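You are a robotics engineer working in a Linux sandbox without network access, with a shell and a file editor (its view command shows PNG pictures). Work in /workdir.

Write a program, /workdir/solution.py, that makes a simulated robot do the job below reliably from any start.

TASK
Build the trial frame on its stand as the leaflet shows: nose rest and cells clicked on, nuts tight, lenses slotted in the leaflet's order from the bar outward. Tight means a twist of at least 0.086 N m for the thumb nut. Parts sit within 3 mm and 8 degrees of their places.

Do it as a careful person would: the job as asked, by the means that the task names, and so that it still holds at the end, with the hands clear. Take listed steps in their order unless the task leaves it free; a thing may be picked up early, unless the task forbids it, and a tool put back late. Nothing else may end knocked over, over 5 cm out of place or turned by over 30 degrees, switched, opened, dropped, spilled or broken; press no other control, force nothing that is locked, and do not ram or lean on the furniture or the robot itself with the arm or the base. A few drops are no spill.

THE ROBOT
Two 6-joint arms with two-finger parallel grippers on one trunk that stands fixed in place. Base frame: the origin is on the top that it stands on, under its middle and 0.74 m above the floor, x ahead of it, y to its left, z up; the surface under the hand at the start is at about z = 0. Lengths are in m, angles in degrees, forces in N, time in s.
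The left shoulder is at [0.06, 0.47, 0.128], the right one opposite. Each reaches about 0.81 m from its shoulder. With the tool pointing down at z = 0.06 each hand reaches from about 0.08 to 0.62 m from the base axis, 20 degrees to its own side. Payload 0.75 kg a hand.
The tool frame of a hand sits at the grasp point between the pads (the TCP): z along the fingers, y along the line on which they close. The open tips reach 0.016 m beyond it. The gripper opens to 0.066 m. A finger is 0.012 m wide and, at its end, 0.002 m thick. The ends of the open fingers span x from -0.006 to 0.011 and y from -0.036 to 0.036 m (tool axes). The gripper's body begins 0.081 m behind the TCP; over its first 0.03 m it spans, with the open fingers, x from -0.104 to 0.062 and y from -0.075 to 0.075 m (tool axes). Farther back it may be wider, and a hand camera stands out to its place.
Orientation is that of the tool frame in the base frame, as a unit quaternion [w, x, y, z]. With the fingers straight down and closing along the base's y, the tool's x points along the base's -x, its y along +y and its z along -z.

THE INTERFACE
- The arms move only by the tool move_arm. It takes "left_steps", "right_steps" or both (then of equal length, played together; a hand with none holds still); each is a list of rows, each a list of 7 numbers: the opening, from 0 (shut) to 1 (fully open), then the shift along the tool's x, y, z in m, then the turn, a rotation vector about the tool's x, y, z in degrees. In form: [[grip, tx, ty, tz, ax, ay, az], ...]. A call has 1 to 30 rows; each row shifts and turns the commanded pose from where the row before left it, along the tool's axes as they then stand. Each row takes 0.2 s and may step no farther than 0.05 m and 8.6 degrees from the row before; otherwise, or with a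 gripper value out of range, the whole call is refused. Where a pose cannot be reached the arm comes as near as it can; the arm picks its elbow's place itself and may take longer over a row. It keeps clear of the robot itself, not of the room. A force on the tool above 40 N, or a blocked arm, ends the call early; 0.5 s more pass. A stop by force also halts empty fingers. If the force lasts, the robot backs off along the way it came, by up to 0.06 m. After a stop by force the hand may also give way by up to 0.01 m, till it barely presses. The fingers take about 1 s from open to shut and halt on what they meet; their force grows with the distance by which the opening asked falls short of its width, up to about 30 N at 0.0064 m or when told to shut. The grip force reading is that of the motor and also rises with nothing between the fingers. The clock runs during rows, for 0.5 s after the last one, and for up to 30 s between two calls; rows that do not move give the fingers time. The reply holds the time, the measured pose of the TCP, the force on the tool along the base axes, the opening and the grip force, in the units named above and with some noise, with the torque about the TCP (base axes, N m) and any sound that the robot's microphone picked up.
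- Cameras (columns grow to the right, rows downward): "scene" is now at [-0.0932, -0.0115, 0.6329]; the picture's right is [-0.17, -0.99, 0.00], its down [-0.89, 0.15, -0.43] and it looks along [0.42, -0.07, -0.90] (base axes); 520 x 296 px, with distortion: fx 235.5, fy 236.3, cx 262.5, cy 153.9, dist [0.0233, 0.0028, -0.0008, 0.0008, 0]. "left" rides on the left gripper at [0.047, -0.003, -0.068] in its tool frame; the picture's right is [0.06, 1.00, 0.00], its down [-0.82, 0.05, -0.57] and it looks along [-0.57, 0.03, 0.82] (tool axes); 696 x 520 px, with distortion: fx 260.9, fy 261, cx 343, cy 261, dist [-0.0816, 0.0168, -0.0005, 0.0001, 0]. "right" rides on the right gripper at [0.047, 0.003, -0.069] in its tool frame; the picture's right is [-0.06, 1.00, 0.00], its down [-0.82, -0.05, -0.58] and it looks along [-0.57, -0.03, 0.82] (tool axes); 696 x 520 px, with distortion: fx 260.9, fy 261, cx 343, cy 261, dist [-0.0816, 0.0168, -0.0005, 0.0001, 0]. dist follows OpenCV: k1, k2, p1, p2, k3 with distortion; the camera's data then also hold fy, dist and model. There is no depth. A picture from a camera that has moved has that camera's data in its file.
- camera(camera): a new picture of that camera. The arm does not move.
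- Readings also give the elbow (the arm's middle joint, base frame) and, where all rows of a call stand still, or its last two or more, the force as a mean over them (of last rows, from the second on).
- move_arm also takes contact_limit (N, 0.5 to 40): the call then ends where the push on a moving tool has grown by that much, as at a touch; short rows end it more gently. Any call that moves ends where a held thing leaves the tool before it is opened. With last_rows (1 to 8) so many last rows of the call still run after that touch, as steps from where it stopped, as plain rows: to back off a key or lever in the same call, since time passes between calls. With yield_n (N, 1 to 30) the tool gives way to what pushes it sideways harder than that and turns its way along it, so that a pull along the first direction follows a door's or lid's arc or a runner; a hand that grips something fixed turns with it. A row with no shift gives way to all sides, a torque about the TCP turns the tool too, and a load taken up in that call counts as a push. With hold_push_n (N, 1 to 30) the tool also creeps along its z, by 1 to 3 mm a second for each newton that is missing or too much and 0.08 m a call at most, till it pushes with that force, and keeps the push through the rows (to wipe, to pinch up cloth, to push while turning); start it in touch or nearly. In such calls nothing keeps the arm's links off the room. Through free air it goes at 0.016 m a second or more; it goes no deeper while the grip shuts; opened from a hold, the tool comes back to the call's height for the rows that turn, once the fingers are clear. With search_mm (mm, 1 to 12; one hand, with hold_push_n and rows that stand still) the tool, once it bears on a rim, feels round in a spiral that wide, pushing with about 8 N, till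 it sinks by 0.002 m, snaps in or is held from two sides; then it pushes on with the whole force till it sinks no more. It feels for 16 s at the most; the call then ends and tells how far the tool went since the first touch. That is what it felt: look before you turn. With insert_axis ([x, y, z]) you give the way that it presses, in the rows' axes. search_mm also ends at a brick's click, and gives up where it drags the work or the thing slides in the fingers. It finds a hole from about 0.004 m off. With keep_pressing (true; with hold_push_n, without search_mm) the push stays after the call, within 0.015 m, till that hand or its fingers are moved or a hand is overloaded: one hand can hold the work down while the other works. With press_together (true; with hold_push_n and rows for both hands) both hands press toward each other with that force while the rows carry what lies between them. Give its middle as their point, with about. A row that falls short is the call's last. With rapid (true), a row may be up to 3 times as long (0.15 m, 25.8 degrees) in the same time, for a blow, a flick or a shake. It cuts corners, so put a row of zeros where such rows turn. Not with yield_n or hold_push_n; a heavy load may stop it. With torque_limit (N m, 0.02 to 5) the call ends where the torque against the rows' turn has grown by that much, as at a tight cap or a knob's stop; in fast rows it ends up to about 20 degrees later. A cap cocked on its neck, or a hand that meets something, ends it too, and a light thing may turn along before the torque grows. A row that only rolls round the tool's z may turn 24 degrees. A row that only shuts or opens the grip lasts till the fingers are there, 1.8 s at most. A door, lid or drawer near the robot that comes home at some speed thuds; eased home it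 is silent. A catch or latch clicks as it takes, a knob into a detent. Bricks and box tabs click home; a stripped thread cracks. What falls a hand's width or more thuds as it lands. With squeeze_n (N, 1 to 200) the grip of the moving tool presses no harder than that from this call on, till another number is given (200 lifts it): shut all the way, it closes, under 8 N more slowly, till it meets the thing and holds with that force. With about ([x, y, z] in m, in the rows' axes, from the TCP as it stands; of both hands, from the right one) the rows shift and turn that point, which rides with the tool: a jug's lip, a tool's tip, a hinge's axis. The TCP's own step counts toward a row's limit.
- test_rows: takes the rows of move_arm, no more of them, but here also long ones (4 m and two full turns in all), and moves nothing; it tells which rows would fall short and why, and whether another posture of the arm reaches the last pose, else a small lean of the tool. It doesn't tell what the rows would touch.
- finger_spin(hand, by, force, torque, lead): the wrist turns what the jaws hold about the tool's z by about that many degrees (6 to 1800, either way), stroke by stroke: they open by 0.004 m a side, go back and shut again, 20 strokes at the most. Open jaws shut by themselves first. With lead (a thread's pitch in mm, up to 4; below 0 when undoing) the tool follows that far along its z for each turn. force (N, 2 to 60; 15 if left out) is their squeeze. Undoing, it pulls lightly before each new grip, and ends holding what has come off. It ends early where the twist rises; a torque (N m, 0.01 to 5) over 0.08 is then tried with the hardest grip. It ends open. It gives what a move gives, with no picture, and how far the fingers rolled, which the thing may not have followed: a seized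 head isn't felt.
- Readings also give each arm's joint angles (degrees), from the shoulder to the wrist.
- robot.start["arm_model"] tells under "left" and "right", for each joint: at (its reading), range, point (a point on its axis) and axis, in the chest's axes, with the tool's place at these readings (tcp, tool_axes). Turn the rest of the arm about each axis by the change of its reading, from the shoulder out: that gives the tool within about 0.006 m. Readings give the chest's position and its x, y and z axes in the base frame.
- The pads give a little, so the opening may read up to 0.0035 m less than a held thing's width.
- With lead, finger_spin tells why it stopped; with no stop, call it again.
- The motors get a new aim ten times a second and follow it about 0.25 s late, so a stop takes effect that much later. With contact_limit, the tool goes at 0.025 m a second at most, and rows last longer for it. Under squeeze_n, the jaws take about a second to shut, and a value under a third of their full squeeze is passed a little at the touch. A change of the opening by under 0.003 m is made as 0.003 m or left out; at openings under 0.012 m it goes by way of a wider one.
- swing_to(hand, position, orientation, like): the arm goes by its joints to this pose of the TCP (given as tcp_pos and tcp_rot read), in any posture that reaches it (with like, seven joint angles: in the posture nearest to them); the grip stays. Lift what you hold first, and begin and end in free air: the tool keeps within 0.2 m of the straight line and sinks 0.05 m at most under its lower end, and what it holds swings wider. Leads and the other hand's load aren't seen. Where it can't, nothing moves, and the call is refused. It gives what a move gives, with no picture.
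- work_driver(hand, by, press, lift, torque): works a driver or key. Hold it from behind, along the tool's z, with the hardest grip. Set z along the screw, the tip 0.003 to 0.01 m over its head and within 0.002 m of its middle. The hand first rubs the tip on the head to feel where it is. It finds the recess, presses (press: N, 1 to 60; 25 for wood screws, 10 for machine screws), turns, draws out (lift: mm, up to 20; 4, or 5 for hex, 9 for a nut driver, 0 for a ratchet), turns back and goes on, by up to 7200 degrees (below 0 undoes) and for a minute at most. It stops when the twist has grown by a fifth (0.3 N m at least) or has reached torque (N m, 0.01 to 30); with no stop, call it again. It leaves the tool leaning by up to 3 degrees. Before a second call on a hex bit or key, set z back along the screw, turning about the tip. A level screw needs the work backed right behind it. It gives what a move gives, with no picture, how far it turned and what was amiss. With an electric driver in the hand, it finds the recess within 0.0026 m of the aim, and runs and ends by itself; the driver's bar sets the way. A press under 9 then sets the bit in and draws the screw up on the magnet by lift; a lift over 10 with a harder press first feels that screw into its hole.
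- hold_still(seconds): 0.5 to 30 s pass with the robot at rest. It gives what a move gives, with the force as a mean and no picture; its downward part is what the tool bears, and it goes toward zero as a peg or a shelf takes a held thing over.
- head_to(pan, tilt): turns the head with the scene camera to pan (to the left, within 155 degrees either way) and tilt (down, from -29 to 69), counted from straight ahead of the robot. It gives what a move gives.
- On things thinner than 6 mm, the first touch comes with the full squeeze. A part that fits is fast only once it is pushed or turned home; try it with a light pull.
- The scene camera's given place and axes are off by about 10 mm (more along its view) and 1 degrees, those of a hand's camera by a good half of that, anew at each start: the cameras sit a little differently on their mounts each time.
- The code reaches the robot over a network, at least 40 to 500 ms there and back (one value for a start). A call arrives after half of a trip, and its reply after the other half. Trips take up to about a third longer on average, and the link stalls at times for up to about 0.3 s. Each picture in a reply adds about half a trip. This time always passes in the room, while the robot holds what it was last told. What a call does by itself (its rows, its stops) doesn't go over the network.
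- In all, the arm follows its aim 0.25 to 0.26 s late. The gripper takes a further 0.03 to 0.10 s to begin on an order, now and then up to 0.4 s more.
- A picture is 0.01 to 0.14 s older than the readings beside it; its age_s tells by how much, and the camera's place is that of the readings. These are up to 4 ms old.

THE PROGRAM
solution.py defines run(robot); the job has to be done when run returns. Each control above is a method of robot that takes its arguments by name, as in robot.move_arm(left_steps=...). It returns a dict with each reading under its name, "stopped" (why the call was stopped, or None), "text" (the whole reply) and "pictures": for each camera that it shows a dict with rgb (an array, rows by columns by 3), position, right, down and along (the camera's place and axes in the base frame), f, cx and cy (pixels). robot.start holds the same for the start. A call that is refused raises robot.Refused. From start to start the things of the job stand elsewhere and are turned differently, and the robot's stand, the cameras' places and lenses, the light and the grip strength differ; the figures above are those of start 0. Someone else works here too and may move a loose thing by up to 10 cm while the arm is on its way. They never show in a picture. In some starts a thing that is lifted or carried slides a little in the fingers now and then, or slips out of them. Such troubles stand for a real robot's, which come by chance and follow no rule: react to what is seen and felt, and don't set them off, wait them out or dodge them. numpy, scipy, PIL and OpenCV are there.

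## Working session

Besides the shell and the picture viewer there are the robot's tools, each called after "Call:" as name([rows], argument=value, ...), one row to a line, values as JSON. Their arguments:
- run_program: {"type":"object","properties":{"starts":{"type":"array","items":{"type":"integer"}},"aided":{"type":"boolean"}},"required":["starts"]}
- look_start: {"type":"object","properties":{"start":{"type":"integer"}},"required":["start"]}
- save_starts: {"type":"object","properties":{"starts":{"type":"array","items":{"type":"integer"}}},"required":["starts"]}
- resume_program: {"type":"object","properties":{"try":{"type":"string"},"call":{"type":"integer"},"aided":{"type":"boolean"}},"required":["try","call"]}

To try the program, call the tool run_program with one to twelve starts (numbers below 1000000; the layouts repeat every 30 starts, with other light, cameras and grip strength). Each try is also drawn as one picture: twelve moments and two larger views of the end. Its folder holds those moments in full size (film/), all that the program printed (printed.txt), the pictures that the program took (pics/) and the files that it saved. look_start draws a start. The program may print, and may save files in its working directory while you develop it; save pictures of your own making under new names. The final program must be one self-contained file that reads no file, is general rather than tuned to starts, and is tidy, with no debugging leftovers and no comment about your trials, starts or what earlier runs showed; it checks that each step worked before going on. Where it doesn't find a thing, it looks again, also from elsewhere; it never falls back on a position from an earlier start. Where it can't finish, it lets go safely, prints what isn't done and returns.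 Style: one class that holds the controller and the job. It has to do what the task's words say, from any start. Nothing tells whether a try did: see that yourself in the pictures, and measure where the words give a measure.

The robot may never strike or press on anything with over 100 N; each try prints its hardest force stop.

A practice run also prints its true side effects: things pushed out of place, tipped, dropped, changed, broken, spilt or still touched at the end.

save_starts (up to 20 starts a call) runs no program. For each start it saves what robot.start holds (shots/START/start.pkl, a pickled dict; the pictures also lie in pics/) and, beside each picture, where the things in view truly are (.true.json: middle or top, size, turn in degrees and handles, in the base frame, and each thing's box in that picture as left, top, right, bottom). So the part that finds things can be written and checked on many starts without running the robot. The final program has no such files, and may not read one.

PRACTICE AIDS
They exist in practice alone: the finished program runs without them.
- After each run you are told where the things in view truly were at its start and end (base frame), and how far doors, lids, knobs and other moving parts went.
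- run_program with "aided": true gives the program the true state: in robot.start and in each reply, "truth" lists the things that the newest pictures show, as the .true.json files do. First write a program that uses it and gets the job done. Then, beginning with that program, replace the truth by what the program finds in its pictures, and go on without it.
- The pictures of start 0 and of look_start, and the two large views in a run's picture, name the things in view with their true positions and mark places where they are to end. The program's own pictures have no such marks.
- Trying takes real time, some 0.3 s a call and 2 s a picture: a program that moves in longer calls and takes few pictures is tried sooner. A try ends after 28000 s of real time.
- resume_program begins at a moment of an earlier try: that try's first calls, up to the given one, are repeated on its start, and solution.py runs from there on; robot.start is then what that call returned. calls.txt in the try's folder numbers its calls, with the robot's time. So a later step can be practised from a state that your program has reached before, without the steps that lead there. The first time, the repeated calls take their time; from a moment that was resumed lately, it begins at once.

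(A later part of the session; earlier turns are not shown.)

```bash
cd /workdir && cat src/i_find.py src/j_plan.py
```

```text
    # -- Finding the parts -----------------------------------------------------------------------

    def pivoted(self, view, thing):
        """The best fit of a held part that has pivoted about the pinch or rolled over between the fingers."""
        pinch, place = self.place_of(thing.parent) @ pose(BITE), self.place_of(thing)
        roll = 90 * thing.local[:3, :3] @ lengthwise(thing.shape)
        turns = [angle * EY for angle in range(-80, 81, 20) if angle] + [roll, -roll]
        return max((self.fit(view, thing, 20, pinch @ pose(turn=turn) @ inv(pinch) @ place, LEEWAY['held'])
                    for turn in turns), key=merit)

    def track(self, view, thing):
        """Follow a part in a new view, where it was or near that; tells whether it shows."""
        spread = LEEWAY['edge on' if thing.kind == 'lens' and thing is view.arm.load else thing.state]
        least = FAINT if thing.kind == 'nut' and thing is view.arm.load else PLAIN
        near = self.fit(view, thing)
        far = self.fit(view, thing, 20, spread=spread) if merit(near) < 0.7 else near
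        best = max(merit(near), merit(far))
        if spread is LEEWAY['held'] and best < 0.45 and thing.kind != 'nut':
            turned = self.pivoted(view, thing)
            if merit(turned) > max(0.42, best + 0.12) and turned.count > 1.5 * thing.shape.radius:
                self.shift_to(view, thing, turned, spread)
                return True
        if merit(near) > max(least, best - 0.08) and self.accept(view, thing, near, 25):
            return True
        if merit(far) < least + 0.05 or far.count < 1.5 * thing.shape.radius:
            return False
        self.loosen(thing, spread)
        self.accept(view, thing, far)
        if thing.done:
            # A part that was on its seat is still there, unless the view plainly says otherwise.
            goal = self.goal_of(thing)
            firmness = np.linalg.inv(self.doubt(thing, SEATS[thing.kind].play, goal))
            self.fuse(thing, thing.base, SimpleNamespace(place=goal, information=firmness, pull=0 * firmness[0]), 0 * firmness, 25)
            view.pose = self.place_of(view.arm.camera)
        return True

    def look(self, arm, *things):
        """Take a picture and follow in it the plates, the hand's load and some parts; view.seen tells which show."""
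        view = self.snap(arm)
        view.seen = self.track_plates(view)
        for thing in dict.fromkeys((arm.load, *things)):
            if thing in self.parts and thing.state != 'unseen' and self.track(view, thing):
                view.seen.append(thing)
        return view

    def look_at(self, target, distance, things=(), arms=None, **angles):
        """Look at a point with the handiest empty hand; gives None where none can."""
        target, options = np.array(target, float), []
        for arm in arms or [arm for arm in self.arms if arm.load is None]:
            found = self.viewpoint(arm, target, distance, **angles)
            if found:
                options.append((found[0] - 0.3 * SIDE[arm.name] * target[1], arm.name, arm, found[1]))
        if not options:
            return None
        arm, q = min(options)[2:]
        if arm.load is None:
            arm.grip = 1.0
        self.travel(arm, q)
        return self.look(arm, *things)

    def look_around(self, target, distance, count):
        """Views of a point from several sides."""
        views, anchors, headings = [], [], list(range(-180, 180, 30))
        while len(views) < count:
            view = self.look_at(target, distance, tilts=(24, 12, 36, 0), headings=headings)
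            if view is None:
                break
            views.append(view)
            plate = next((thing for thing in view.seen if thing in self.plates), None)
            anchors.append((plate, inv(self.place_of(plate)) @ view.pose))
            tool = self.place_of(view.arm)
            headings = [h for h in headings if abs(wrap(h + 90 - yaw_of(tool[:, 1:]))) > 70]
        for view, (plate, local) in zip(views, anchors):
            view.pose = self.place_of(plate) @ local
        return views

    def lay(self, thing, place):
        """Take a part to lie loose at about a place, and to go along with the plate that it is on."""
        middle = carry(place, thing.shape.middle)
        under = [plate for plate in self.plates if plate.state != 'unseen'
                 and np.all(np.abs(carry(inv(self.place_of(plate)), middle)[:2]) < PLATES[plate.name][1])]
        self.put(thing, under[0] if under else None, place, 'loose')
        self.loosen(thing, (1.5, 1.5, 0.7, 2, 2, 3))

    def lose(self, thing):
        """Note that a part is not where it was."""
        if thing.state != 'unseen':
            thing.last_seen = carry(self.place_of(thing), thing.shape.middle)
            self.put(thing, None, self.place_of(thing), 'unseen')
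        thing.examined = thing.done = False
        for arm in self.arms:
            if arm.load is thing:
                arm.load = None

    def search(self, things, middle, half):
        """Look over a square of the bench for parts: first on their holders or seats, then lying loose."""
        views = self.look_around((*middle, 15), 1.6 * half, 3)
        if not views:
            return
        places = [(thing, home) for thing in things for home in self.homes_of(thing)]
        places += [(thing, self.goal_of(thing)) for thing in things if thing.fitted and thing.base.state != 'unseen']
        fits = [(thing, self.best_fit(views, thing, [place], (1.5, 1.5, 0.5, 2, 3, 2))) for thing, place in places]
        for thing, fit in sorted((f for f in fits if f[1]), key=lambda f: -merit(f[1])):
            if thing.state == 'unseen' and merit(fit) > PLAIN + 0.05 and self.vacant(thing, fit.place, 3):
                self.take_place(thing, fit.place)
                thing.examined = not thing.fitted
        for thing in things:
            if thing.state == 'unseen':
                fit = self.sweep_for(views, thing, middle - half, middle + half)
                if fit and merit(fit) > PLAIN:
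                    self.lay(thing, fit.place)

    def goal_of(self, thing):
        """The pose in the room at which a part belongs. A side arm lies level, however the bar rolls in its pockets."""
        goal = self.place_of(thing.base) @ thing.goal
        if thing.kind == 'side arm':
            return pose(carry(goal, 8 * EZ) - 8 * EZ, self.place_of(self.stand)[:3, :3])
        return goal

    def misfit(self, thing, place):
        """By how much a part at a place is off its seat: the shift where it meets the seat, and its turn."""
        seat = SEATS[thing.kind]
        key = pose(seat.keys.mean(0))
        off = inv(self.goal_of(thing) @ key) @ place @ key
        return off[:3, 3], np.linalg.norm(rotvec(off) * seat.heed)

    def in_seat(self, thing, place):
        """Whether a part at a place is on its seat, if not yet quite down."""
        if thing.base.state == 'unseen':
            return False
        (shift, turn), seat = self.misfit(thing, place), SEATS[thing.kind]
        return turn < 10 and np.linalg.norm(shift[:2]) < seat.stray and -4 < shift[2] < seat.entry - 2

    def take_place(self, thing, place):
        """Take a part to be where it has been seen."""
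        if self.in_seat(thing, place):
            self.put(thing, thing.base, place, 'placed')
            self.loosen(thing, SEATS[thing.kind].play)
        else:
            self.lay(thing, place)
        thing.examined = True
        thing.done = thing.state == 'placed' and (thing.done if thing.kind in FASTENED else self.seated(thing))

    def seat_fit(self, views, thing):
        """The best fit of a part on or about its seat. One that was seen to sit well has the benefit of the doubt."""
        place, middle, lens = self.place_of(thing), pose(thing.shape.middle), thing.kind == 'lens'
        starts = [pose(shift) for shift in itertools.product((0,), (0, -7, 7), (0, 7))]
        starts += [middle @ pose(turn=angle * lengthwise(thing.shape)) @ inv(middle) for angle in (-90, -45, 45, 90)]
        home = max((self.fit_in(views, thing, self.goal_of(thing) @ turn_y(roll), SEATS[thing.kind].play)
                    for roll in (range(-32, 33, 8) if lens else (0,))), key=merit)
        benefit = thing.done * self.seated(thing, home.place) * (0.2 if lens else 0.07)
        best = max((self.fit_in(views, thing, place @ start, LEEWAY['placed']) for start in starts), key=merit)
        return home if merit(home) + benefit > merit(best) else best

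    def examine(self, thing):
        """Look closely at a part from several sides and settle how it lies."""
        views = self.look_around(carry(self.place_of(thing), thing.shape.middle), 110 + 1.3 * thing.shape.radius, 3)
        place, fits = self.place_of(thing), []
        middle = carry(place, thing.shape.middle)[:2]
        if views and thing.state == 'placed':
            fits = [self.seat_fit(views, thing)]
        elif views:
            fits = [self.best_fit(views, thing, [place], (3, 3, 2, 7, 7, 8)),
                    self.sweep_for(views, thing, middle - 30, middle + 30)]
        fit = max((fit for fit in fits if fit), key=merit, default=None)
        # The more has gone wrong with a part, the plainer it has to show.
        least = PLAIN + 0.05 * min(3, thing.impasses + len(thing.failed))
        if fit is None or merit(fit) < (FAINT if thing.done and self.in_seat(thing, fit.place) else least):
            self.lose(thing)
            thing.blanks.append(middle)
        else:
            self.take_place(thing, fit.place)

    def find(self, thing):
        """Search for a part where it was last seen and then all over the bench."""
        spots = [(self.place_of(plate)[:2, 3], 170) for plate in self.plates]
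        spots += [(np.array((x, y)), 150) for x in (150, 380) for y in (0, 240, -240)]
        near = self.homes_of(thing)[0][:2, 3] if thing.last_seen is None else thing.last_seen[:2]
        thing.blanks = []
        for middle, half in [(near, 130)] + sorted(spots, key=lambda spot: np.linalg.norm(spot[0] - near)):
            self.search([thing], middle, half)
            if thing.state != 'unseen' and not thing.examined:
                self.examine(thing)
            if thing.state != 'unseen':
                return
        raise Setback(f'the {thing.name} is nowhere to be seen')

    def survey(self):
        """Look over the bench from high up till the stand and both boards have shown."""
        for x, y in (310, -200), (310, 200), (310, 0), (220, -260), (220, 260), (400, -100), (400, 100), (180, 0):
            if all(plate.examined for plate in self.plates) and all(arm.examined for arm in self.arms):
                return
            view = self.look_at((x, y, 0), 400, arms=[arm for arm in self.arms if not arm.examined], headings=(0,))
            if view:
                view.seen += self.find_plates(view, [p for p in self.plates if not p.examined and p not in view.seen])
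                for node in view.seen + [view.arm] * bool(view.seen):
                    node.examined = True
        for plate in self.plates:
            if not plate.examined:
                raise Setback(f'the {plate.name} is nowhere to be seen')

    def get_bearings(self):
        """Calibrate the cameras, then find the stand, the boards, the leaflet and the parts."""
        for arm in self.arms:
            for attempt in range(3):
                if self.calibrate(arm, None if attempt else self.robot.start['pictures'][arm.name]).support > 0.4:
                    break
                self.anchor(arm)
                self.set_grip(arm, 40 - 20 * attempt)
        self.survey()
        for arm in self.arms:
            side = SIDE[arm.name]
            view = self.look_at((540, 60 * side, 100), 400, arms=[arm], tilts=(50,), headings=(-20 * side,))
            leaflet = view and leaflet_pose(view)
            if leaflet is not None:
                self.leaflet = leaflet
                break
        for board, half in (self.parts_board, 180), (self.lens_board, 150):
            kept = [part for part in self.parts if HOMES[part.kind][0] == board.name]
            self.search(kept, self.place_of(board)[:2, 3], half)

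    # -- Planning how to hold a part -------------------------------------------------------------

    def obstacles(self, thing, middle):
        """Points on the other things near a spot."""
        aloft = [rider for arm in self.arms for rider in self.riders(arm)]
        points = np.vstack([carry(self.place_of(other), other.shape.cloud) for other in self.things
                            if other is not thing and other.state != 'unseen' and other not in aloft])
        return points[np.linalg.norm(points - middle, axis=1) < 260]

    def headroom(self, tool, opening):
        """How far a hand stays above the bench and the plates; the palm is given 6 mm more room."""
        hull = carry(tool, hand_hull(opening))
        floor = np.zeros(len(hull))
        for plate in self.plates:
            over = np.abs(carry(inv(self.place_of(plate)), hull)[:, :2]) < PLATES[plate.name][1]
            floor[over.all(1)] = PLATE_TOP
        return (hull[:, 2] - floor - 6 * (np.arange(len(hull)) < len(PALM.hull))).min()

    def clearance(self, points, tool, narrow, wide):
        """How far a hand stays from some points and from what is under it while it opens from narrow to wide."""
        return min(self.headroom(tool, wide) + 1.2, hand_clearance(carry(inv(tool), points), narrow, wide))

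    def posture_cost(self, arm, tools, opening):
        """What it costs to have the tool at some poses, nearness to the joints' limits and to the room counted."""
        postures = [joints_for(arm.name, tool, arm.errors) for tool in tools]
        leeway = min(map(slack, postures))
        if leeway < 0 or np.abs(postures[-1] - postures[0]).max() > 70:
            return math.inf
        free = self.hand_gap(arm, postures[0], opening)
        return math.inf if free < 0 else max(0, 12 - leeway) ** 2 / 5 + max(0, 25 - free) ** 2 / 12

    def way_down(self, arm, tool, width, points, rooms, height):
        """The cost of bringing a hand straight down to a pose and how wide to open it there; None if it cannot."""
        lean = angle_between(tool[:3, 2], -EZ)
        cost = math.inf if lean > 66 else self.posture_cost(arm, [tool, lifted(tool, height)], width + rooms[-1])
        ways = []
        for room in rooms if cost < math.inf else ():
            wide, clear = min(66, width + room), math.inf
            for z in (0, 7, 16, 30, 50):
                clear = min(clear, self.clearance(points, lifted(tool, z), width, wide))
                if clear < 0.2:
                    break
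            else:
                tight = 5 * max(0, 4 - clear) + 50 * max(0, 1.4 - clear) + (rooms[0] - room) / 2
                ways.append((cost + lean ** 2 / 100 + tight, wide))
            if clear > 2.5:
                break
        return min(ways, default=None)

    def ways_to_pick(self, thing):
        """For each hold (arm, grasp) with which a part can be picked up: its cost and that step."""
        place, ways = self.place_of(thing), {}
        points, own = self.obstacles(thing, place[:3, 3]), carry(place, thing.shape.cloud)
        for arm, grasp, turn in itertools.product(self.arms, grasps_of(thing.model, thing.kind), turns_of(thing.kind)):
            tool = place @ turn @ grasp.tool
            way = abs(tool[2, 1]) < 0.72 and self.way_down(arm, tool, grasp.width, points, (24, 14, 8), 12)
            if way and all(hand_clearance(carry(inv(lifted(tool, z)), own), way[1], way[1]) > 1 for z in (5, 12, 22)):
                cost = way[0] + grasp.cost + 40 * abs(tool[2, 1]) + 40 * thing.failed.count((arm, grasp))
                if cost < ways.get((arm, grasp), (math.inf,))[0]:
                    ways[arm, grasp] = cost, functools.partial(self.pick, arm, thing, grasp, turn, way[1])
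        return ways

    def way_to_fit(self, thing, points, hold):
        """The cost of fitting a part with a hold, and that step; None if it cannot be."""
        (arm, grasp), seat, ways = hold, SEATS[thing.kind], []
        for turn, drop in itertools.product(turns_of(thing.kind), range(seat.drop + 1)):
            tool = self.goal_of(thing) @ lifted(turn, drop) @ grasp.tool
            way = self.way_down(arm, tool, grasp.width, points, (14, 6), seat.entry - drop + 12)
            if way:
                ways.append((way[0] + 8 * drop, functools.partial(self.insert, arm, thing, lifted(turn, drop), way[1])))
        return min(ways, key=lambda way: way[0], default=None)

    def stance(self, thing, spot, key, opening, turns, upright):
        """The best arm and pose, in the frame of a part's seat, to put a point of an empty hand on a spot.

        The hand points down, but for one of the turns (heading, slant, cost) and the lean that its reach calls for.
        """
        seat = self.goal_of(thing) @ pose(self.height_of(thing) * EZ)
        at = carry(seat, spot)
        points, ways = self.obstacles(thing, at), []
        for arm, lean, (heading, slant, cost) in itertools.product(self.arms, (0, 2, 4, 7, 10, 15, 22), turns):
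            axes = rot(yaw_of(seat) * EZ) @ rot(slant * EX) @ rot(heading * EZ) @ DOWN
            tool = leaning(arm.name, pose(at, axes) @ pose(-key), at, lean)
            way = self.way_down(arm, tool, max(0, opening - 10), points, (min(10, opening),), 8)
            if way:
                cost += way[0] + upright * lean + np.abs(joints_for(arm.name, tool, arm.errors) - arm.q).sum() / 30
                ways.append((cost, len(ways), arm, inv(seat) @ tool))
        if not ways:
            raise Setback(f'no hand gets at the {thing.name}')
        return min(ways)[2:]

    def meeting(self, thing, giver, taker):
        """A pose of a part in free air at which two holds can have it at once, with its cost; None if there is none."""
        left, right = (dict((giver, taker))[arm].tool[:3, 2] for arm in self.arms)
        across = unit(right - left)
        ahead = unit(np.cross(across, 0.01 * giver[1].tool[:3, 0] - left - right))
        axes = np.c_[ahead, across, np.cross(ahead, across)]
        found = []
        for roll, pitch, yaw in itertools.product((0, -20, 20, -40, 40), (0, -30, 30, -60, 60), (0, -30, 30)):
            place = pose(MEETING, rot((0, 0, yaw)) @ rot((roll, 0, 0)) @ rot((0, pitch, 0)) @ axes.T) @ pose(-thing.shape.middle)
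            cost = (abs(roll) + abs(pitch) + abs(yaw)) / 10
            for arm, grasp in giver, taker:
                tools = [place @ grasp.tool @ pose((0, 0, -back)) for back in (0, STAND_OFF)]
                low = carry(tools[0], hand_hull(66))[:, 2].min() < CEILING
                cost += math.inf if low or cost == math.inf else self.posture_cost(arm, tools, 66)
            found.append((cost, len(found), place))
            if cost < 5:
                break
        cost, _, place = min(found)
        return None if cost == math.inf else (cost, place)

    def bare_spots(self, thing):
        """Spots of the bench with nothing near, the roomiest first."""
        points = self.obstacles(thing, np.array([230, 0, 0]))[::9, :2]
        spots = level_grid(np.arange(150, 420, 15.0), np.arange(-150, 151, 15.0), 0).reshape(-1, 3)
        room = np.linalg.norm(spots[:, None, :2] - points, axis=2).min(1)
        for plate in self.plates:
            room[np.all(np.abs(carry(inv(self.place_of(plate)), spots)[:, :2]) < PLATES[plate.name][1], 1)] = 0
        room[np.hypot(spots[:, 0] - 230, spots[:, 1]) > 200] = 0
        best = np.argsort(np.abs(spots[:, 1]) / 8 + np.abs(spots[:, 0] - 220) / 8 - np.minimum(room, thing.shape.radius + 60))
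        return [spots[k] for k in best if room[k] >= min(room.max(), thing.shape.radius + 15)][:40:8]

    def ways_to_pass(self, thing):
        """A function that gives the cost of going from one hold of a part to another, and that step."""
        spots = [(spot, self.obstacles(thing, spot)) for spot in self.bare_spots(thing)]

        @functools.cache
        def on_bench(arm, grasp, rest, spot, yaw):
            place = turn_z(yaw, spots[spot][0]) @ rests_for(thing.model, thing.kind, grasp)[rest]
            way = self.way_down(arm, place @ grasp.tool, grasp.width, spots[spot][1], (14,), 12)
            return way[0] if way else math.inf, place

        def way_to_pass(giver, taker):
            apart = 0 if giver[0] is taker[0] else hands_apart(giver[1], taker[1])
            found = apart > 1.5 and self.meeting(thing, giver, taker)
            ways = []
            if found:
                cost = PASSING + found[0] + 1.5 * (8 - apart) ** 2 + 40 * thing.failed.count(taker)
                ways.append((cost, functools.partial(self.hand_over, thing, taker[1], found[1])))
            rests = set.intersection(*(set(rests_for(thing.model, thing.kind, grasp)) for _, grasp in (giver, taker)))
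            for where in itertools.product(rests, range(len(spots)), range(0, 360, 30)):
                cost, place = on_bench(*giver, *where)
                if cost < math.inf and (cost := cost + on_bench(*taker, *where)[0]) < math.inf:
                    ways.append((PASSING + 15 + cost, functools.partial(self.lay_down, giver[0], thing, place)))
                    if cost < 60:
                        break
            return min(ways, key=lambda way: way[0], default=None)

        return way_to_pass

    def plan(self, thing):
        """The first step of the cheapest way to get a part to its place, from hold to hold; None if there is none."""
        points = self.obstacles(thing, self.goal_of(thing)[:3, 3])
        if thing.state == 'held':
            hold = thing.parent, Node(tool=inv(thing.local), width=thing.width, cost=0)
            way = self.way_to_fit(thing, points, hold)
            if way:
                return way[1]
            starts = {hold: (0, None)}
        else:
            starts = self.ways_to_pick(thing)
        holds = list(itertools.product(self.arms, grasps_of(thing.model, thing.kind)))
        ends = {hold: way[0] for hold in holds if (way := self.way_to_fit(thing, points, hold))}
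        way_to_pass, queue, reached, order = self.ways_to_pass(thing), [], set(), itertools.count()
        detour = 1.5 * PASSING + min(ends.values(), default=math.inf)

        def enqueue(cost, hold, step, giver=None):
            """With a giver, the cost of passing from that hold is still to be added."""
            guess = cost + PASSING * bool(giver) + min(ends.get(hold, math.inf), detour)
            heapq.heappush(queue, (guess, next(order), cost, hold, step, giver))

        for hold, (cost, step) in starts.items():
            enqueue(cost, hold, step)
        while queue and ends:
            _, _, cost, hold, step, giver = heapq.heappop(queue)
            if hold in reached:
                continue
            if giver:
                if way := way_to_pass(giver, hold):
                    enqueue(cost + way[0], hold, step or way[1])
            elif ends.get(hold, math.inf) <= detour:
                return step
            else:
                reached.add(hold)
                for taker in holds:
                    enqueue(cost + taker[1].cost, taker, step, hold)
        return None
```

```bash
cd /workdir && cat src/f_control.py src/g_look.py
```

```text
class Setback(Exception):
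    """A step did not go as planned."""


class FrameBuilder:
    """Builds the trial frame with two arms and their hand cameras."""

    def __init__(self, robot):
        self.robot = robot
        self.cov = np.zeros((0, 0))
        self.things, self.leaflet = [], pose((455, 0, 0))
        self.heard, self.trouble, self.touched = '', 'none', False
        self.arms = [self.add_arm(hand) for hand in SIDE]
        self.take_readings(robot.start)
        self.stand, self.parts_board, self.lens_board = self.plates = [self.add_thing(name, name) for name in PLATES]
        self.parts = self.add_parts()

    # -- What is known: one filter over the arms' errors and the poses of all things -------------

    def add_unknowns(self, spread):
        count = len(self.cov)
        self.cov = np.pad(self.cov, (0, len(spread)))
        self.cov[count:, count:] = np.diag(np.square(spread))
        return slice(count, count + len(spread))

    def add_arm(self, hand):
        picture = self.robot.start['pictures'][hand]
        tool = tool_reading(self.robot.start, hand)
        mount = inv(tool) @ camera_reading(picture)
        arm = Node(name=hand, kind='arm', state='free', parent=None, errors=EXACT.copy(), load=None, grip=1.0,
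                   at=self.add_unknowns(ERROR_SPREAD), q=joints_for(hand, tool), aim=None, sure=False,
                   way=np.zeros(6), bias=np.zeros((2, 6)), mount=mount, white=grey_level(picture['rgb']),
                   examined=False)
        arm.camera = Node(name=hand + ' camera', kind='camera', parent=arm, local=mount,
                          at=self.add_unknowns((5, 4, 7, 0.4, 0.4, 0.4)))
        return arm

    def add_thing(self, name, model, base=None, goal=None):
        thing = Node(name=name, model=model, kind='lens' if model.endswith(' lens') else model, base=base, goal=goal,
                     shape=SHAPES[model], parent=None, local=None, at=self.add_unknowns(np.zeros(6)), state='unseen',
                     examined=False, fitted=False, done=False, askew=model.endswith(' lens'),
                     last_seen=None, blanks=[], failed=[], run=0,
                     steps=0, misses=0, pushes=0, reviews=0, impasses=0)
        self.things.append(thing)
        return thing

    def other(self, arm):
        return self.arms[arm is self.arms[0]]

    def riders(self, node):
        """All things that go along with a node."""
        return [rider for thing in self.things if thing.parent is node for rider in (thing, *self.riders(thing))]

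    def place_of(self, node):
        """The pose in the room of an arm's tool, a camera or a thing."""
        if node is None:
            return np.eye(4)
        if node.kind == 'arm':
            return links(node.name, node.q, node.errors)[-1]
        return self.place_of(node.parent) @ node.local

    def motion_of(self, node):
        """How a node moves in the room with each of the filter's unknowns."""
        out = np.zeros((6, len(self.cov)))
        while node is not None:
            out[:, node.at] = (error_jacobian(node.name, node.q, node.errors) if node.kind == 'arm'
                               else adjoint(self.place_of(node)))
            node = node.parent
        return out

    def relative_motion(self, thing, node):
        """The same for a thing as seen from a node, along the thing's own axes."""
        return adjoint(inv(self.place_of(thing))) @ (self.motion_of(thing) - self.motion_of(node))

    def put(self, thing, parent, place, state):
        """Forget where a thing was and take it to be about there."""
        thing.parent, thing.local, thing.state = parent, inv(self.place_of(parent)) @ place, state
        self.cov[thing.at] = self.cov[:, thing.at] = 0

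    def doubt(self, thing, spread, place):
        """Covariance for spreads about a thing's middle, along the tool's axes, its seat's or the room's."""
        axes = thing.local if thing.state == 'held' else np.eye(4) if thing.state == 'placed' else place
        shares = np.r_[1, 1, 1, STAUNCH.get((thing.kind, thing.state), (1, 1, 1))]
        return scatter(pose(thing.shape.middle, axes[:3, :3].T), shares * spread)

    def loosen(self, thing, spread):
        self.cov[thing.at, thing.at] += self.doubt(thing, spread, self.place_of(thing))

    def fuse(self, thing, camera, fit, floor, gate):
        """Update the filter with a fitted pose, unless that is too far from what the filter expects."""
        wanted = inv(self.place_of(camera)) @ fit.place

        def miss():
            return twist(inv(self.place_of(thing)) @ self.place_of(camera) @ wanted)

        jacobian = self.relative_motion(thing, camera)
        spread = self.cov @ jacobian.T
        prior = jacobian @ spread + 1e-6 * np.eye(6)
        blunt = np.linalg.inv(np.eye(6) + fit.information @ floor)
        information = blunt @ fit.information
        gain = np.linalg.inv(np.eye(6) + information @ prior)
        shift = prior @ gain @ (information @ miss() + blunt @ fit.pull)
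        left_over = miss() - shift
        fit.surprise = shift @ np.linalg.solve(prior, shift) + left_over @ information @ left_over
        if fit.surprise > gate:
            return False
        for _ in range(2):
            step = spread @ np.linalg.solve(prior, miss() - left_over)
            for arm in self.arms:
                arm.errors = arm.errors + step[arm.at]
            for node in [arm.camera for arm in self.arms] + self.things:
                if node.local is not None:
                    node.local = stepped(node.local, step[node.at])
        self.cov = self.cov - spread @ gain @ information @ spread.T
        self.cov = (self.cov + self.cov.T) / 2
        return True

    def set_joints(self, arm, q):
        """Take new joint readings; the tool's own small error fades as the posture changes."""
        kept = math.exp(-np.linalg.norm(q - arm.q) / 60)
        tool = np.arange(arm.at.stop - 6, arm.at.stop)
        arm.q, arm.errors = q, np.r_[arm.errors[:-6], arm.errors[-6:] * kept]
        self.cov[tool] *= kept
        self.cov[:, tool] *= kept
        self.cov[tool, tool] += (1 - kept ** 2 + 0.002) * ERROR_SPREAD[-6:] ** 2

    def take_readings(self, reply):
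        for arm in self.arms:
            self.set_joints(arm, joint_reading(reply, arm.name))
            arm.opening = reply[arm.name + '_opening'] * 1000
            arm.force, arm.torque = (np.array(reply[arm.name + key]) for key in ('_ft_force', '_torque'))
        self.heard += reply.get('text', '')
        return reply

    # -- Moving ----------------------------------------------------------------------------------

    def call(self, control, **arguments):
        try:
            return self.take_readings(getattr(self.robot, control)(**arguments))
        except self.robot.Refused as refusal:
            raise Setback(f'{control} was refused: {refusal}') from refusal

    def lead(self, arm, q):
        """The aim that brings the joints to q."""
        return q + drag(q, arm.way) + arm.bias[(arm.way > 0) * 1, range(6)]

    def posture(self, arm, tool):
        """The joints for a pose of the tool. To reach farther, the hand leans about its fingertips or its load."""
        pivot = carry(tool @ arm.load.local, arm.load.shape.middle) if arm.load else carry(tool, BITE)
        for lean in np.arange(0, 30, 0.5):
            q = joints_for(arm.name, leaning(arm.name, tool, pivot, lean), arm.errors)
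            if q[2] >= LOWEST[2] and q[4] <= HIGHEST[4]:
                break
        return np.clip(q, LOWEST, HIGHEST)

    def anchor(self, arm):
        """Set the commanded pose anew, which rows can only change but not tell."""
        aim = self.lead(arm, self.posture(arm, self.place_of(arm)))
        tool = links(arm.name, aim)[-1]
        x, y, z, w = Rotation.from_matrix(tool[:3, :3]).as_quat()
        self.call('swing_to', hand=arm.name, position=(tool[:3, 3] / 1000).tolist(), orientation=[w, x, y, z],
                  like=np.insert(aim, 2, 0).tolist())
        arm.aim, arm.sure = aim, True

    def send(self, arm, aims, **options):
        """Play joint aims as rows; gives the reason if the arm was stopped."""
        frames = [links(arm.name, arm.aim)[-1]]
        for aim in aims:
            start, end = frames[-1], links(arm.name, aim)[-1]
            step = gap(end, start)
            count = 1 + int(max(np.linalg.norm(step[:3]) / 49, np.linalg.norm(step[3:]) / 8.5))
            frames += [between(start, end, (k + 1) / count) for k in range(count)]
        for first in range(0, len(frames) - 1, 30):
            part = frames[first:first + 31]
            rows = [[arm.grip, *(twist(inv(a) @ b) / (1000, 1000, 1000, 1, 1, 1)).tolist()]
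                    for a, b in zip(part, part[1:])]
            reply = self.call('move_arm', **{arm.name + '_steps': rows}, **options)
            if reply['stopped']:
                arm.aim, arm.sure = arm.q, False
                return reply['stopped']
        arm.aim = aims[-1]
        return None

    def move(self, arm, path, pace=32.0, learn=True, **options):
        """Take the joints along a path, at most pace millimetres a row, easing in and out."""
        path = np.array([arm.q, *path])
        tools = [links(arm.name, q)[-1] for q in path]
        steps = np.array([gap(b, a) for a, b in zip(tools, tools[1:])])
        cost = np.max([np.linalg.norm(steps[:, :3], axis=1), np.linalg.norm(steps[:, 3:], axis=1) * 4.2,
                       np.abs(np.diff(path, axis=0)).max(1) * 3], 0)
        done = np.r_[0, np.cumsum(cost + 1e-6)]
        count = int(done[-1] / pace + min(2.9, 1 + done[-1] / 8))
        speed = np.minimum(1, np.minimum(np.arange(1, count + 1) / 2, np.arange(count, 0, -1) / 4))
        marks = np.cumsum(speed) / speed.sum() * done[-1]
        aims, last, stride = [], arm.q, np.zeros(6)
        for q in np.array([np.interp(marks, done, joint) for joint in path.T]).T:
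            way = np.where(np.abs(q - last) > 0.02, np.sign(q - last), arm.way)
            stride = np.where(way == arm.way, stride, 0) + np.abs(q - last)
            arm.way, last = way, q
            aims.append(self.lead(arm, q))
        stopped = self.send(arm, aims, **options)
        arm.wanted, arm.trim = path[-1], np.zeros(6)
        if learn and not stopped:
            miss = (arm.aim - self.lead(arm, arm.q)) * (stride > 0.6)
            if np.abs(miss).max() > 1.2:
                arm.sure = False
            else:
                forward = (arm.way > 0) * 1
                arm.bias[forward, range(6)] += 0.3 * miss
                arm.bias[1 - forward, range(6)] += 0.15 * miss
        arm.offset = arm.bias[(arm.way > 0) * 1, range(6)]
        return stopped

    def inch(self, arm, tool, key, along):
        """One short stage of an approach along a direction; gives the reason if the arm was stopped.

        It makes up for what the last stage missed at a key point of the tool.
        """
        def joints(place):
            return self.posture(arm, place @ pose(-key))

        here, last, goal = (place @ pose(key) for place in (
            self.place_of(arm), links(arm.name, arm.wanted, arm.errors)[-1], tool))
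        shift, turn = np.split(gap(last, here), 2)
        miss = np.r_[shift - 0.7 * along * (shift @ along), along * (turn @ along)]
        arm.trim = arm.trim + 0.5 * miss
        arm.way = np.clip((joints(nudge(here, miss + gap(goal, last))) - arm.q) / 0.08, -1, 1)
        start, end = joints(nudge(last, arm.trim)), joints(nudge(goal, arm.trim))
        arm.wanted = joints(goal)
        return self.send(arm, [q + drag(q, arm.way) + arm.offset for q in ((start + 2 * end) / 3, end)])

    def roll(self, arm, *moves):
        """For each move (opening, angle): set the grip and then turn the hand about its own axis."""
        rows = []
        for opening, angle in moves:
            arm.grip, count = opening / 66, 1 + int(abs(angle) / 23.9)
            rows += [[arm.grip, 0, 0, 0, 0, 0, turn] for turn in [0] + [angle / count] * count]
            arm.aim = arm.aim - SIDE[arm.name] * angle * np.eye(6)[5]
        stopped = self.call('move_arm', **{arm.name + '_steps': rows})['stopped']
        if stopped:
            arm.aim, arm.sure = arm.q, False
        self.check(arm, stopped)

    def relax(self, arm):
        """Take the push off a hand, so that it stays where it is when it lets go."""
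        arm.way, arm.wanted, arm.trim = arm.way / 2, arm.q, np.zeros(6)
        self.send(arm, [arm.q + drag(arm.q, arm.way) + arm.offset])

    def set_grip(self, arm, opening):
        arm.grip = min(1.0, opening / 66)
        self.send(arm, [arm.aim])

    def line_to(self, arm, *tools):
        """The joint path that takes the tool straight from pose to pose."""
        path = []
        for start, end in zip((self.place_of(arm), *tools), tools):
            count = 1 + int(np.linalg.norm(gap(end, start) * (1, 1, 1, 2, 2, 2)) / 8)
            path += [self.posture(arm, between(start, end, (k + 1) / count)) for k in range(count)]
        return path

    def aside(self, arm, tool, points, along):
        """How far points that ride with the tool are beside their places, across a direction."""
        miss = carry(tool, points) - carry(self.place_of(arm), points)
        return miss - np.outer(miss @ along, along)

    # -- Looking ---------------------------------------------------------------------------------

    def snap(self, arm, picture=None):
        """A new view through a hand's camera."""
        if picture is None:
            picture = self.robot.camera(camera=arm.name)['pictures'][arm.name]
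        view = make_view(picture, arm.white)
        view.arm, view.pose = arm, self.place_of(arm.camera)
        own = [PALM.solids[0]] + [s for piece in FINGERS + [FINGER_ROOT] for s in both_fingers(piece, arm.opening)]
        mask_out(view, [carry(inv(arm.camera.local), solid) for solid in own])
        other = self.other(arm)
        frames = links(other.name, other.q, other.errors)
        view.hand = [(PALM, frames[6]), (FOREARM, frames[3])] + [
            (FINGER, frames[6] @ np.diag((1, side, 1, 1)) @ pose((0, other.opening / 2, 0))) for side in (1, -1)]
        return view

    def sight(self, view, thing, place):
        """A view with all that may hide a thing in it, if the thing is at that place."""
        back = inv(view.pose)
        middle = carry(back @ place, thing.shape.middle)
        others = []
        for shape, where in view.hand + [(t.shape, self.place_of(t)) for t in self.things
                                         if t is not thing and t.state != 'unseen']:
            centre = carry(back @ where, shape.middle)
            along = np.clip(centre @ middle / (middle @ middle), 0, 1)
            if np.linalg.norm(centre - along * middle) < shape.radius + thing.shape.radius:
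                others.append((shape, back @ where))
        return view, others

    def fit(self, view, thing, leeway=12, place=None, spread=np.zeros(6)):
        """Fit a thing in the newest view of a camera, near where the filter has it or near a place."""
        view.pose = self.place_of(view.arm.camera)
        place = self.place_of(thing) if place is None else place
        moves = adjoint(inv(place)) @ (self.motion_of(thing if thing.state != 'unseen' else None)
                                       - self.motion_of(view.arm.camera))
        cov = moves @ self.cov @ moves.T + self.doubt(thing, spread, place) + 1e-6 * np.eye(6)
        return align([self.sight(view, thing, place)], thing.shape, place, cov, leeway)

    def accept(self, view, thing, fit, gate=math.inf):
        """Take a fit into the filter, allowing for what is not exact in the shapes and the lens."""
        ray = thing.shape.middle - (inv(fit.place) @ view.pose)[:3, 3]
        far, size = np.linalg.norm(ray), thing.shape.radius
        side = 0.1 + far / 1200
        turn = side / size / RAD
        floor = scatter(pose(thing.shape.middle, pointing(ray, (0.6, 0.7, 0.4))),
                        (side, side, side * max(1.5, far / size), 2 * turn, 2 * turn, turn))
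        taken = self.fuse(thing, view.arm.camera, fit, floor, gate)
        view.pose = self.place_of(view.arm.camera)
        return taken

    def shift_to(self, view, thing, fit, spread):
        """A thing is found somewhere else than where it was."""
        self.put(thing, thing.parent, fit.prior, 'loose' if thing.state == 'unseen' else thing.state)
        self.loosen(thing, spread)
        self.accept(view, thing, fit)

    def calibrate(self, arm, picture=None):
        """Find how a camera sits on its hand from the look of the fingers."""
        view = self.snap(arm, picture)
        mask_out(view, [])
        arm.shape = make_shape({'dark': [s for piece in FINGERS for s in both_fingers(piece, arm.opening)]})
        if self.cov[arm.camera.at, arm.camera.at].trace() > 10:
            given, trials = arm.camera.local, []
            for shift in itertools.product((0, -7, 7), (0,), (0, -9, 9), (0,), (0,), (0,)):
                arm.camera.local = nudge(given, np.array(shift))
                fit = self.fit(view, arm, 60)
                trials.append((fit.support, (inv(fit.place) @ view.pose)[:3, 3].tolist()))
            arm.camera.local = pose(max(trials)[1], given[:3, :3])
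        fit = self.fit(view, arm, 6)
        if fit.support > 0.35:
            self.accept(view, arm, fit)
        return fit

    def in_view(self, view, thing):
        """The share of a thing that lies in the clear part of a view."""
        cloud = thing.shape.cloud[::1 + len(thing.shape.cloud) // 200]
        points = carry(inv(view.pose) @ self.place_of(thing), cloud)
        return np.mean(sample(view.clear, project(view, points)) * (points[:, 2] > 15))

    def plate_fit(self, view, plate):
        """The best fit of the stand or a board anywhere in a view, or None."""
        material, half = PLATES[plate.model]
        fits = [self.fit(view, plate, 12, spot @ turn_z(quarter), (15, 15, 0, 0, 0, 6))
                for spot in plate_spots(view, material, half, 2)
                for quarter in range(0, 360, 90 if half[0] == half[1] else 180)]
        best = max((f for f in fits if f.count > 300 and f.support > 0.5), key=upright_support, default=None)
        return best if best and upright_support(best) > 0.35 else None

    def find_plates(self, view, wanted):
        """Search a view for plates, the plainest first; what stands on one is taken to have moved with it."""
        seen = []
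        while True:
            fits = [(plate, self.plate_fit(view, plate)) for plate in wanted if plate not in seen]
            fits = [(plate, fit) for plate, fit in fits if fit]
            if not fits:
                return seen
            plate, fit = max(fits, key=lambda f: f[1].support * min(f[1].count, 450))
            if plate.state == 'unseen' or not self.accept(view, plate, fit, 30):
                self.shift_to(view, plate, fit, (60, 60, 0, 0, 0, 20))
            seen.append(plate)

    def track_plate(self, view, plate):
        """Follow a plate that may have been nudged, from a hand that may be a little off; tells whether it shows."""
        self.loosen(plate, (0.15, 0.15, 0, 0, 0, 0.05))
        near = self.fit(view, plate)
        far = self.fit(view, plate, spread=(3, 3, 2, 0.7, 0.7, 1)) if near.count > 200 else near
        plain = near.support > 0.45 + 15 / (near.count + 1) and near.count > 70 + near.reach ** 2
        if plain and near.support > far.support - 0.04 and self.accept(view, plate, near, 30):
            return True
        if far is near or far.support < 0.45 + 30 / (far.count + 1):
            return False
        tool = np.arange(view.arm.at.stop - 6, view.arm.at.stop)
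        self.cov[tool, tool] += 4 * ERROR_SPREAD[-6:] ** 2
        self.loosen(plate, (3, 3, 0, 0, 0, 1))
        return self.accept(view, plate, far, 40)

    def track_plates(self, view):
        """Follow the stand and the boards in a new view; gives those that it shows."""
        seen, missing = [], [plate for plate in self.plates if plate.state == 'unseen']
        for plate in sorted((p for p in self.plates if p not in missing), key=lambda p: -self.in_view(view, p)):
            share = self.in_view(view, plate)
            if share > 0.08 and self.track_plate(view, plate):
                seen.append(plate)
            elif share > 0.3:
                missing.append(plate)
        return seen + self.find_plates(view, missing)

    def fit_in(self, views, thing, place, spread):
        """Fit a thing in several views, whose poses are taken as they are."""
        return align([self.sight(view, thing, place) for view in views], thing.shape, place,
                     self.doubt(thing, spread, place))

    def vacant(self, thing, place, leeway):
        """Whether a thing could be at a place without being inside another."""
        points, middle = carry(place, thing.shape.cloud[::3]), carry(place, thing.shape.middle)
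        if any(np.linalg.norm(blank - middle[:2]) < 10 for blank in thing.blanks):
            return False
        for other in self.things:
            if other is not thing and other.state != 'unseen':
                back = inv(self.place_of(other))
                apart = np.linalg.norm(carry(back, middle) - other.shape.middle)
                twin = other.kind == thing.kind and apart < (6 if other.state == 'placed' else 13)
                if twin or depth_in(other.shape, carry(back, points)).max() > leeway:
                    return False
        return True

    def homes_of(self, thing):
        board, places = HOMES[thing.kind]
        board = next(plate for plate in self.plates if plate.name == board)
        return [self.place_of(board) @ place for place in places]

    def rests_of(self, thing):
        """The ways in which a thing may lie: on a level top, or astray on its holder."""
        astray = [pose(home[:3, 3] * EZ - thing.shape.middle * (1, 1, 0)) for home in HOMES[thing.kind][1][:1]]
        return [resting_pose(thing.shape, unit(up)) for up in RESTS[thing.kind]] + astray

    def best_fit(self, views, thing, places, spread):
        fits = [self.fit_in(views, thing, place, spread) for place in places if self.vacant(thing, place, 4.5)]
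        return max((fit for fit in fits if fit.count > 30 and self.vacant(thing, fit.place, 3)), key=merit, default=None)

    def sweep_for(self, views, thing, low, high):
        """The best fit of a thing that lies loose between two corners."""
        edges = [edge_maps(view, [outline(view, t.shape, inv(view.pose) @ self.place_of(t), step=1.5)
                                  for t in self.things if t is not thing and t.state != 'unseen']) for view in views]
        return self.best_fit(views, thing, sweep(views, edges, thing.shape, self.rests_of(thing), low, high, 24),
                             (3, 3, 2, 7, 7, 8))
```

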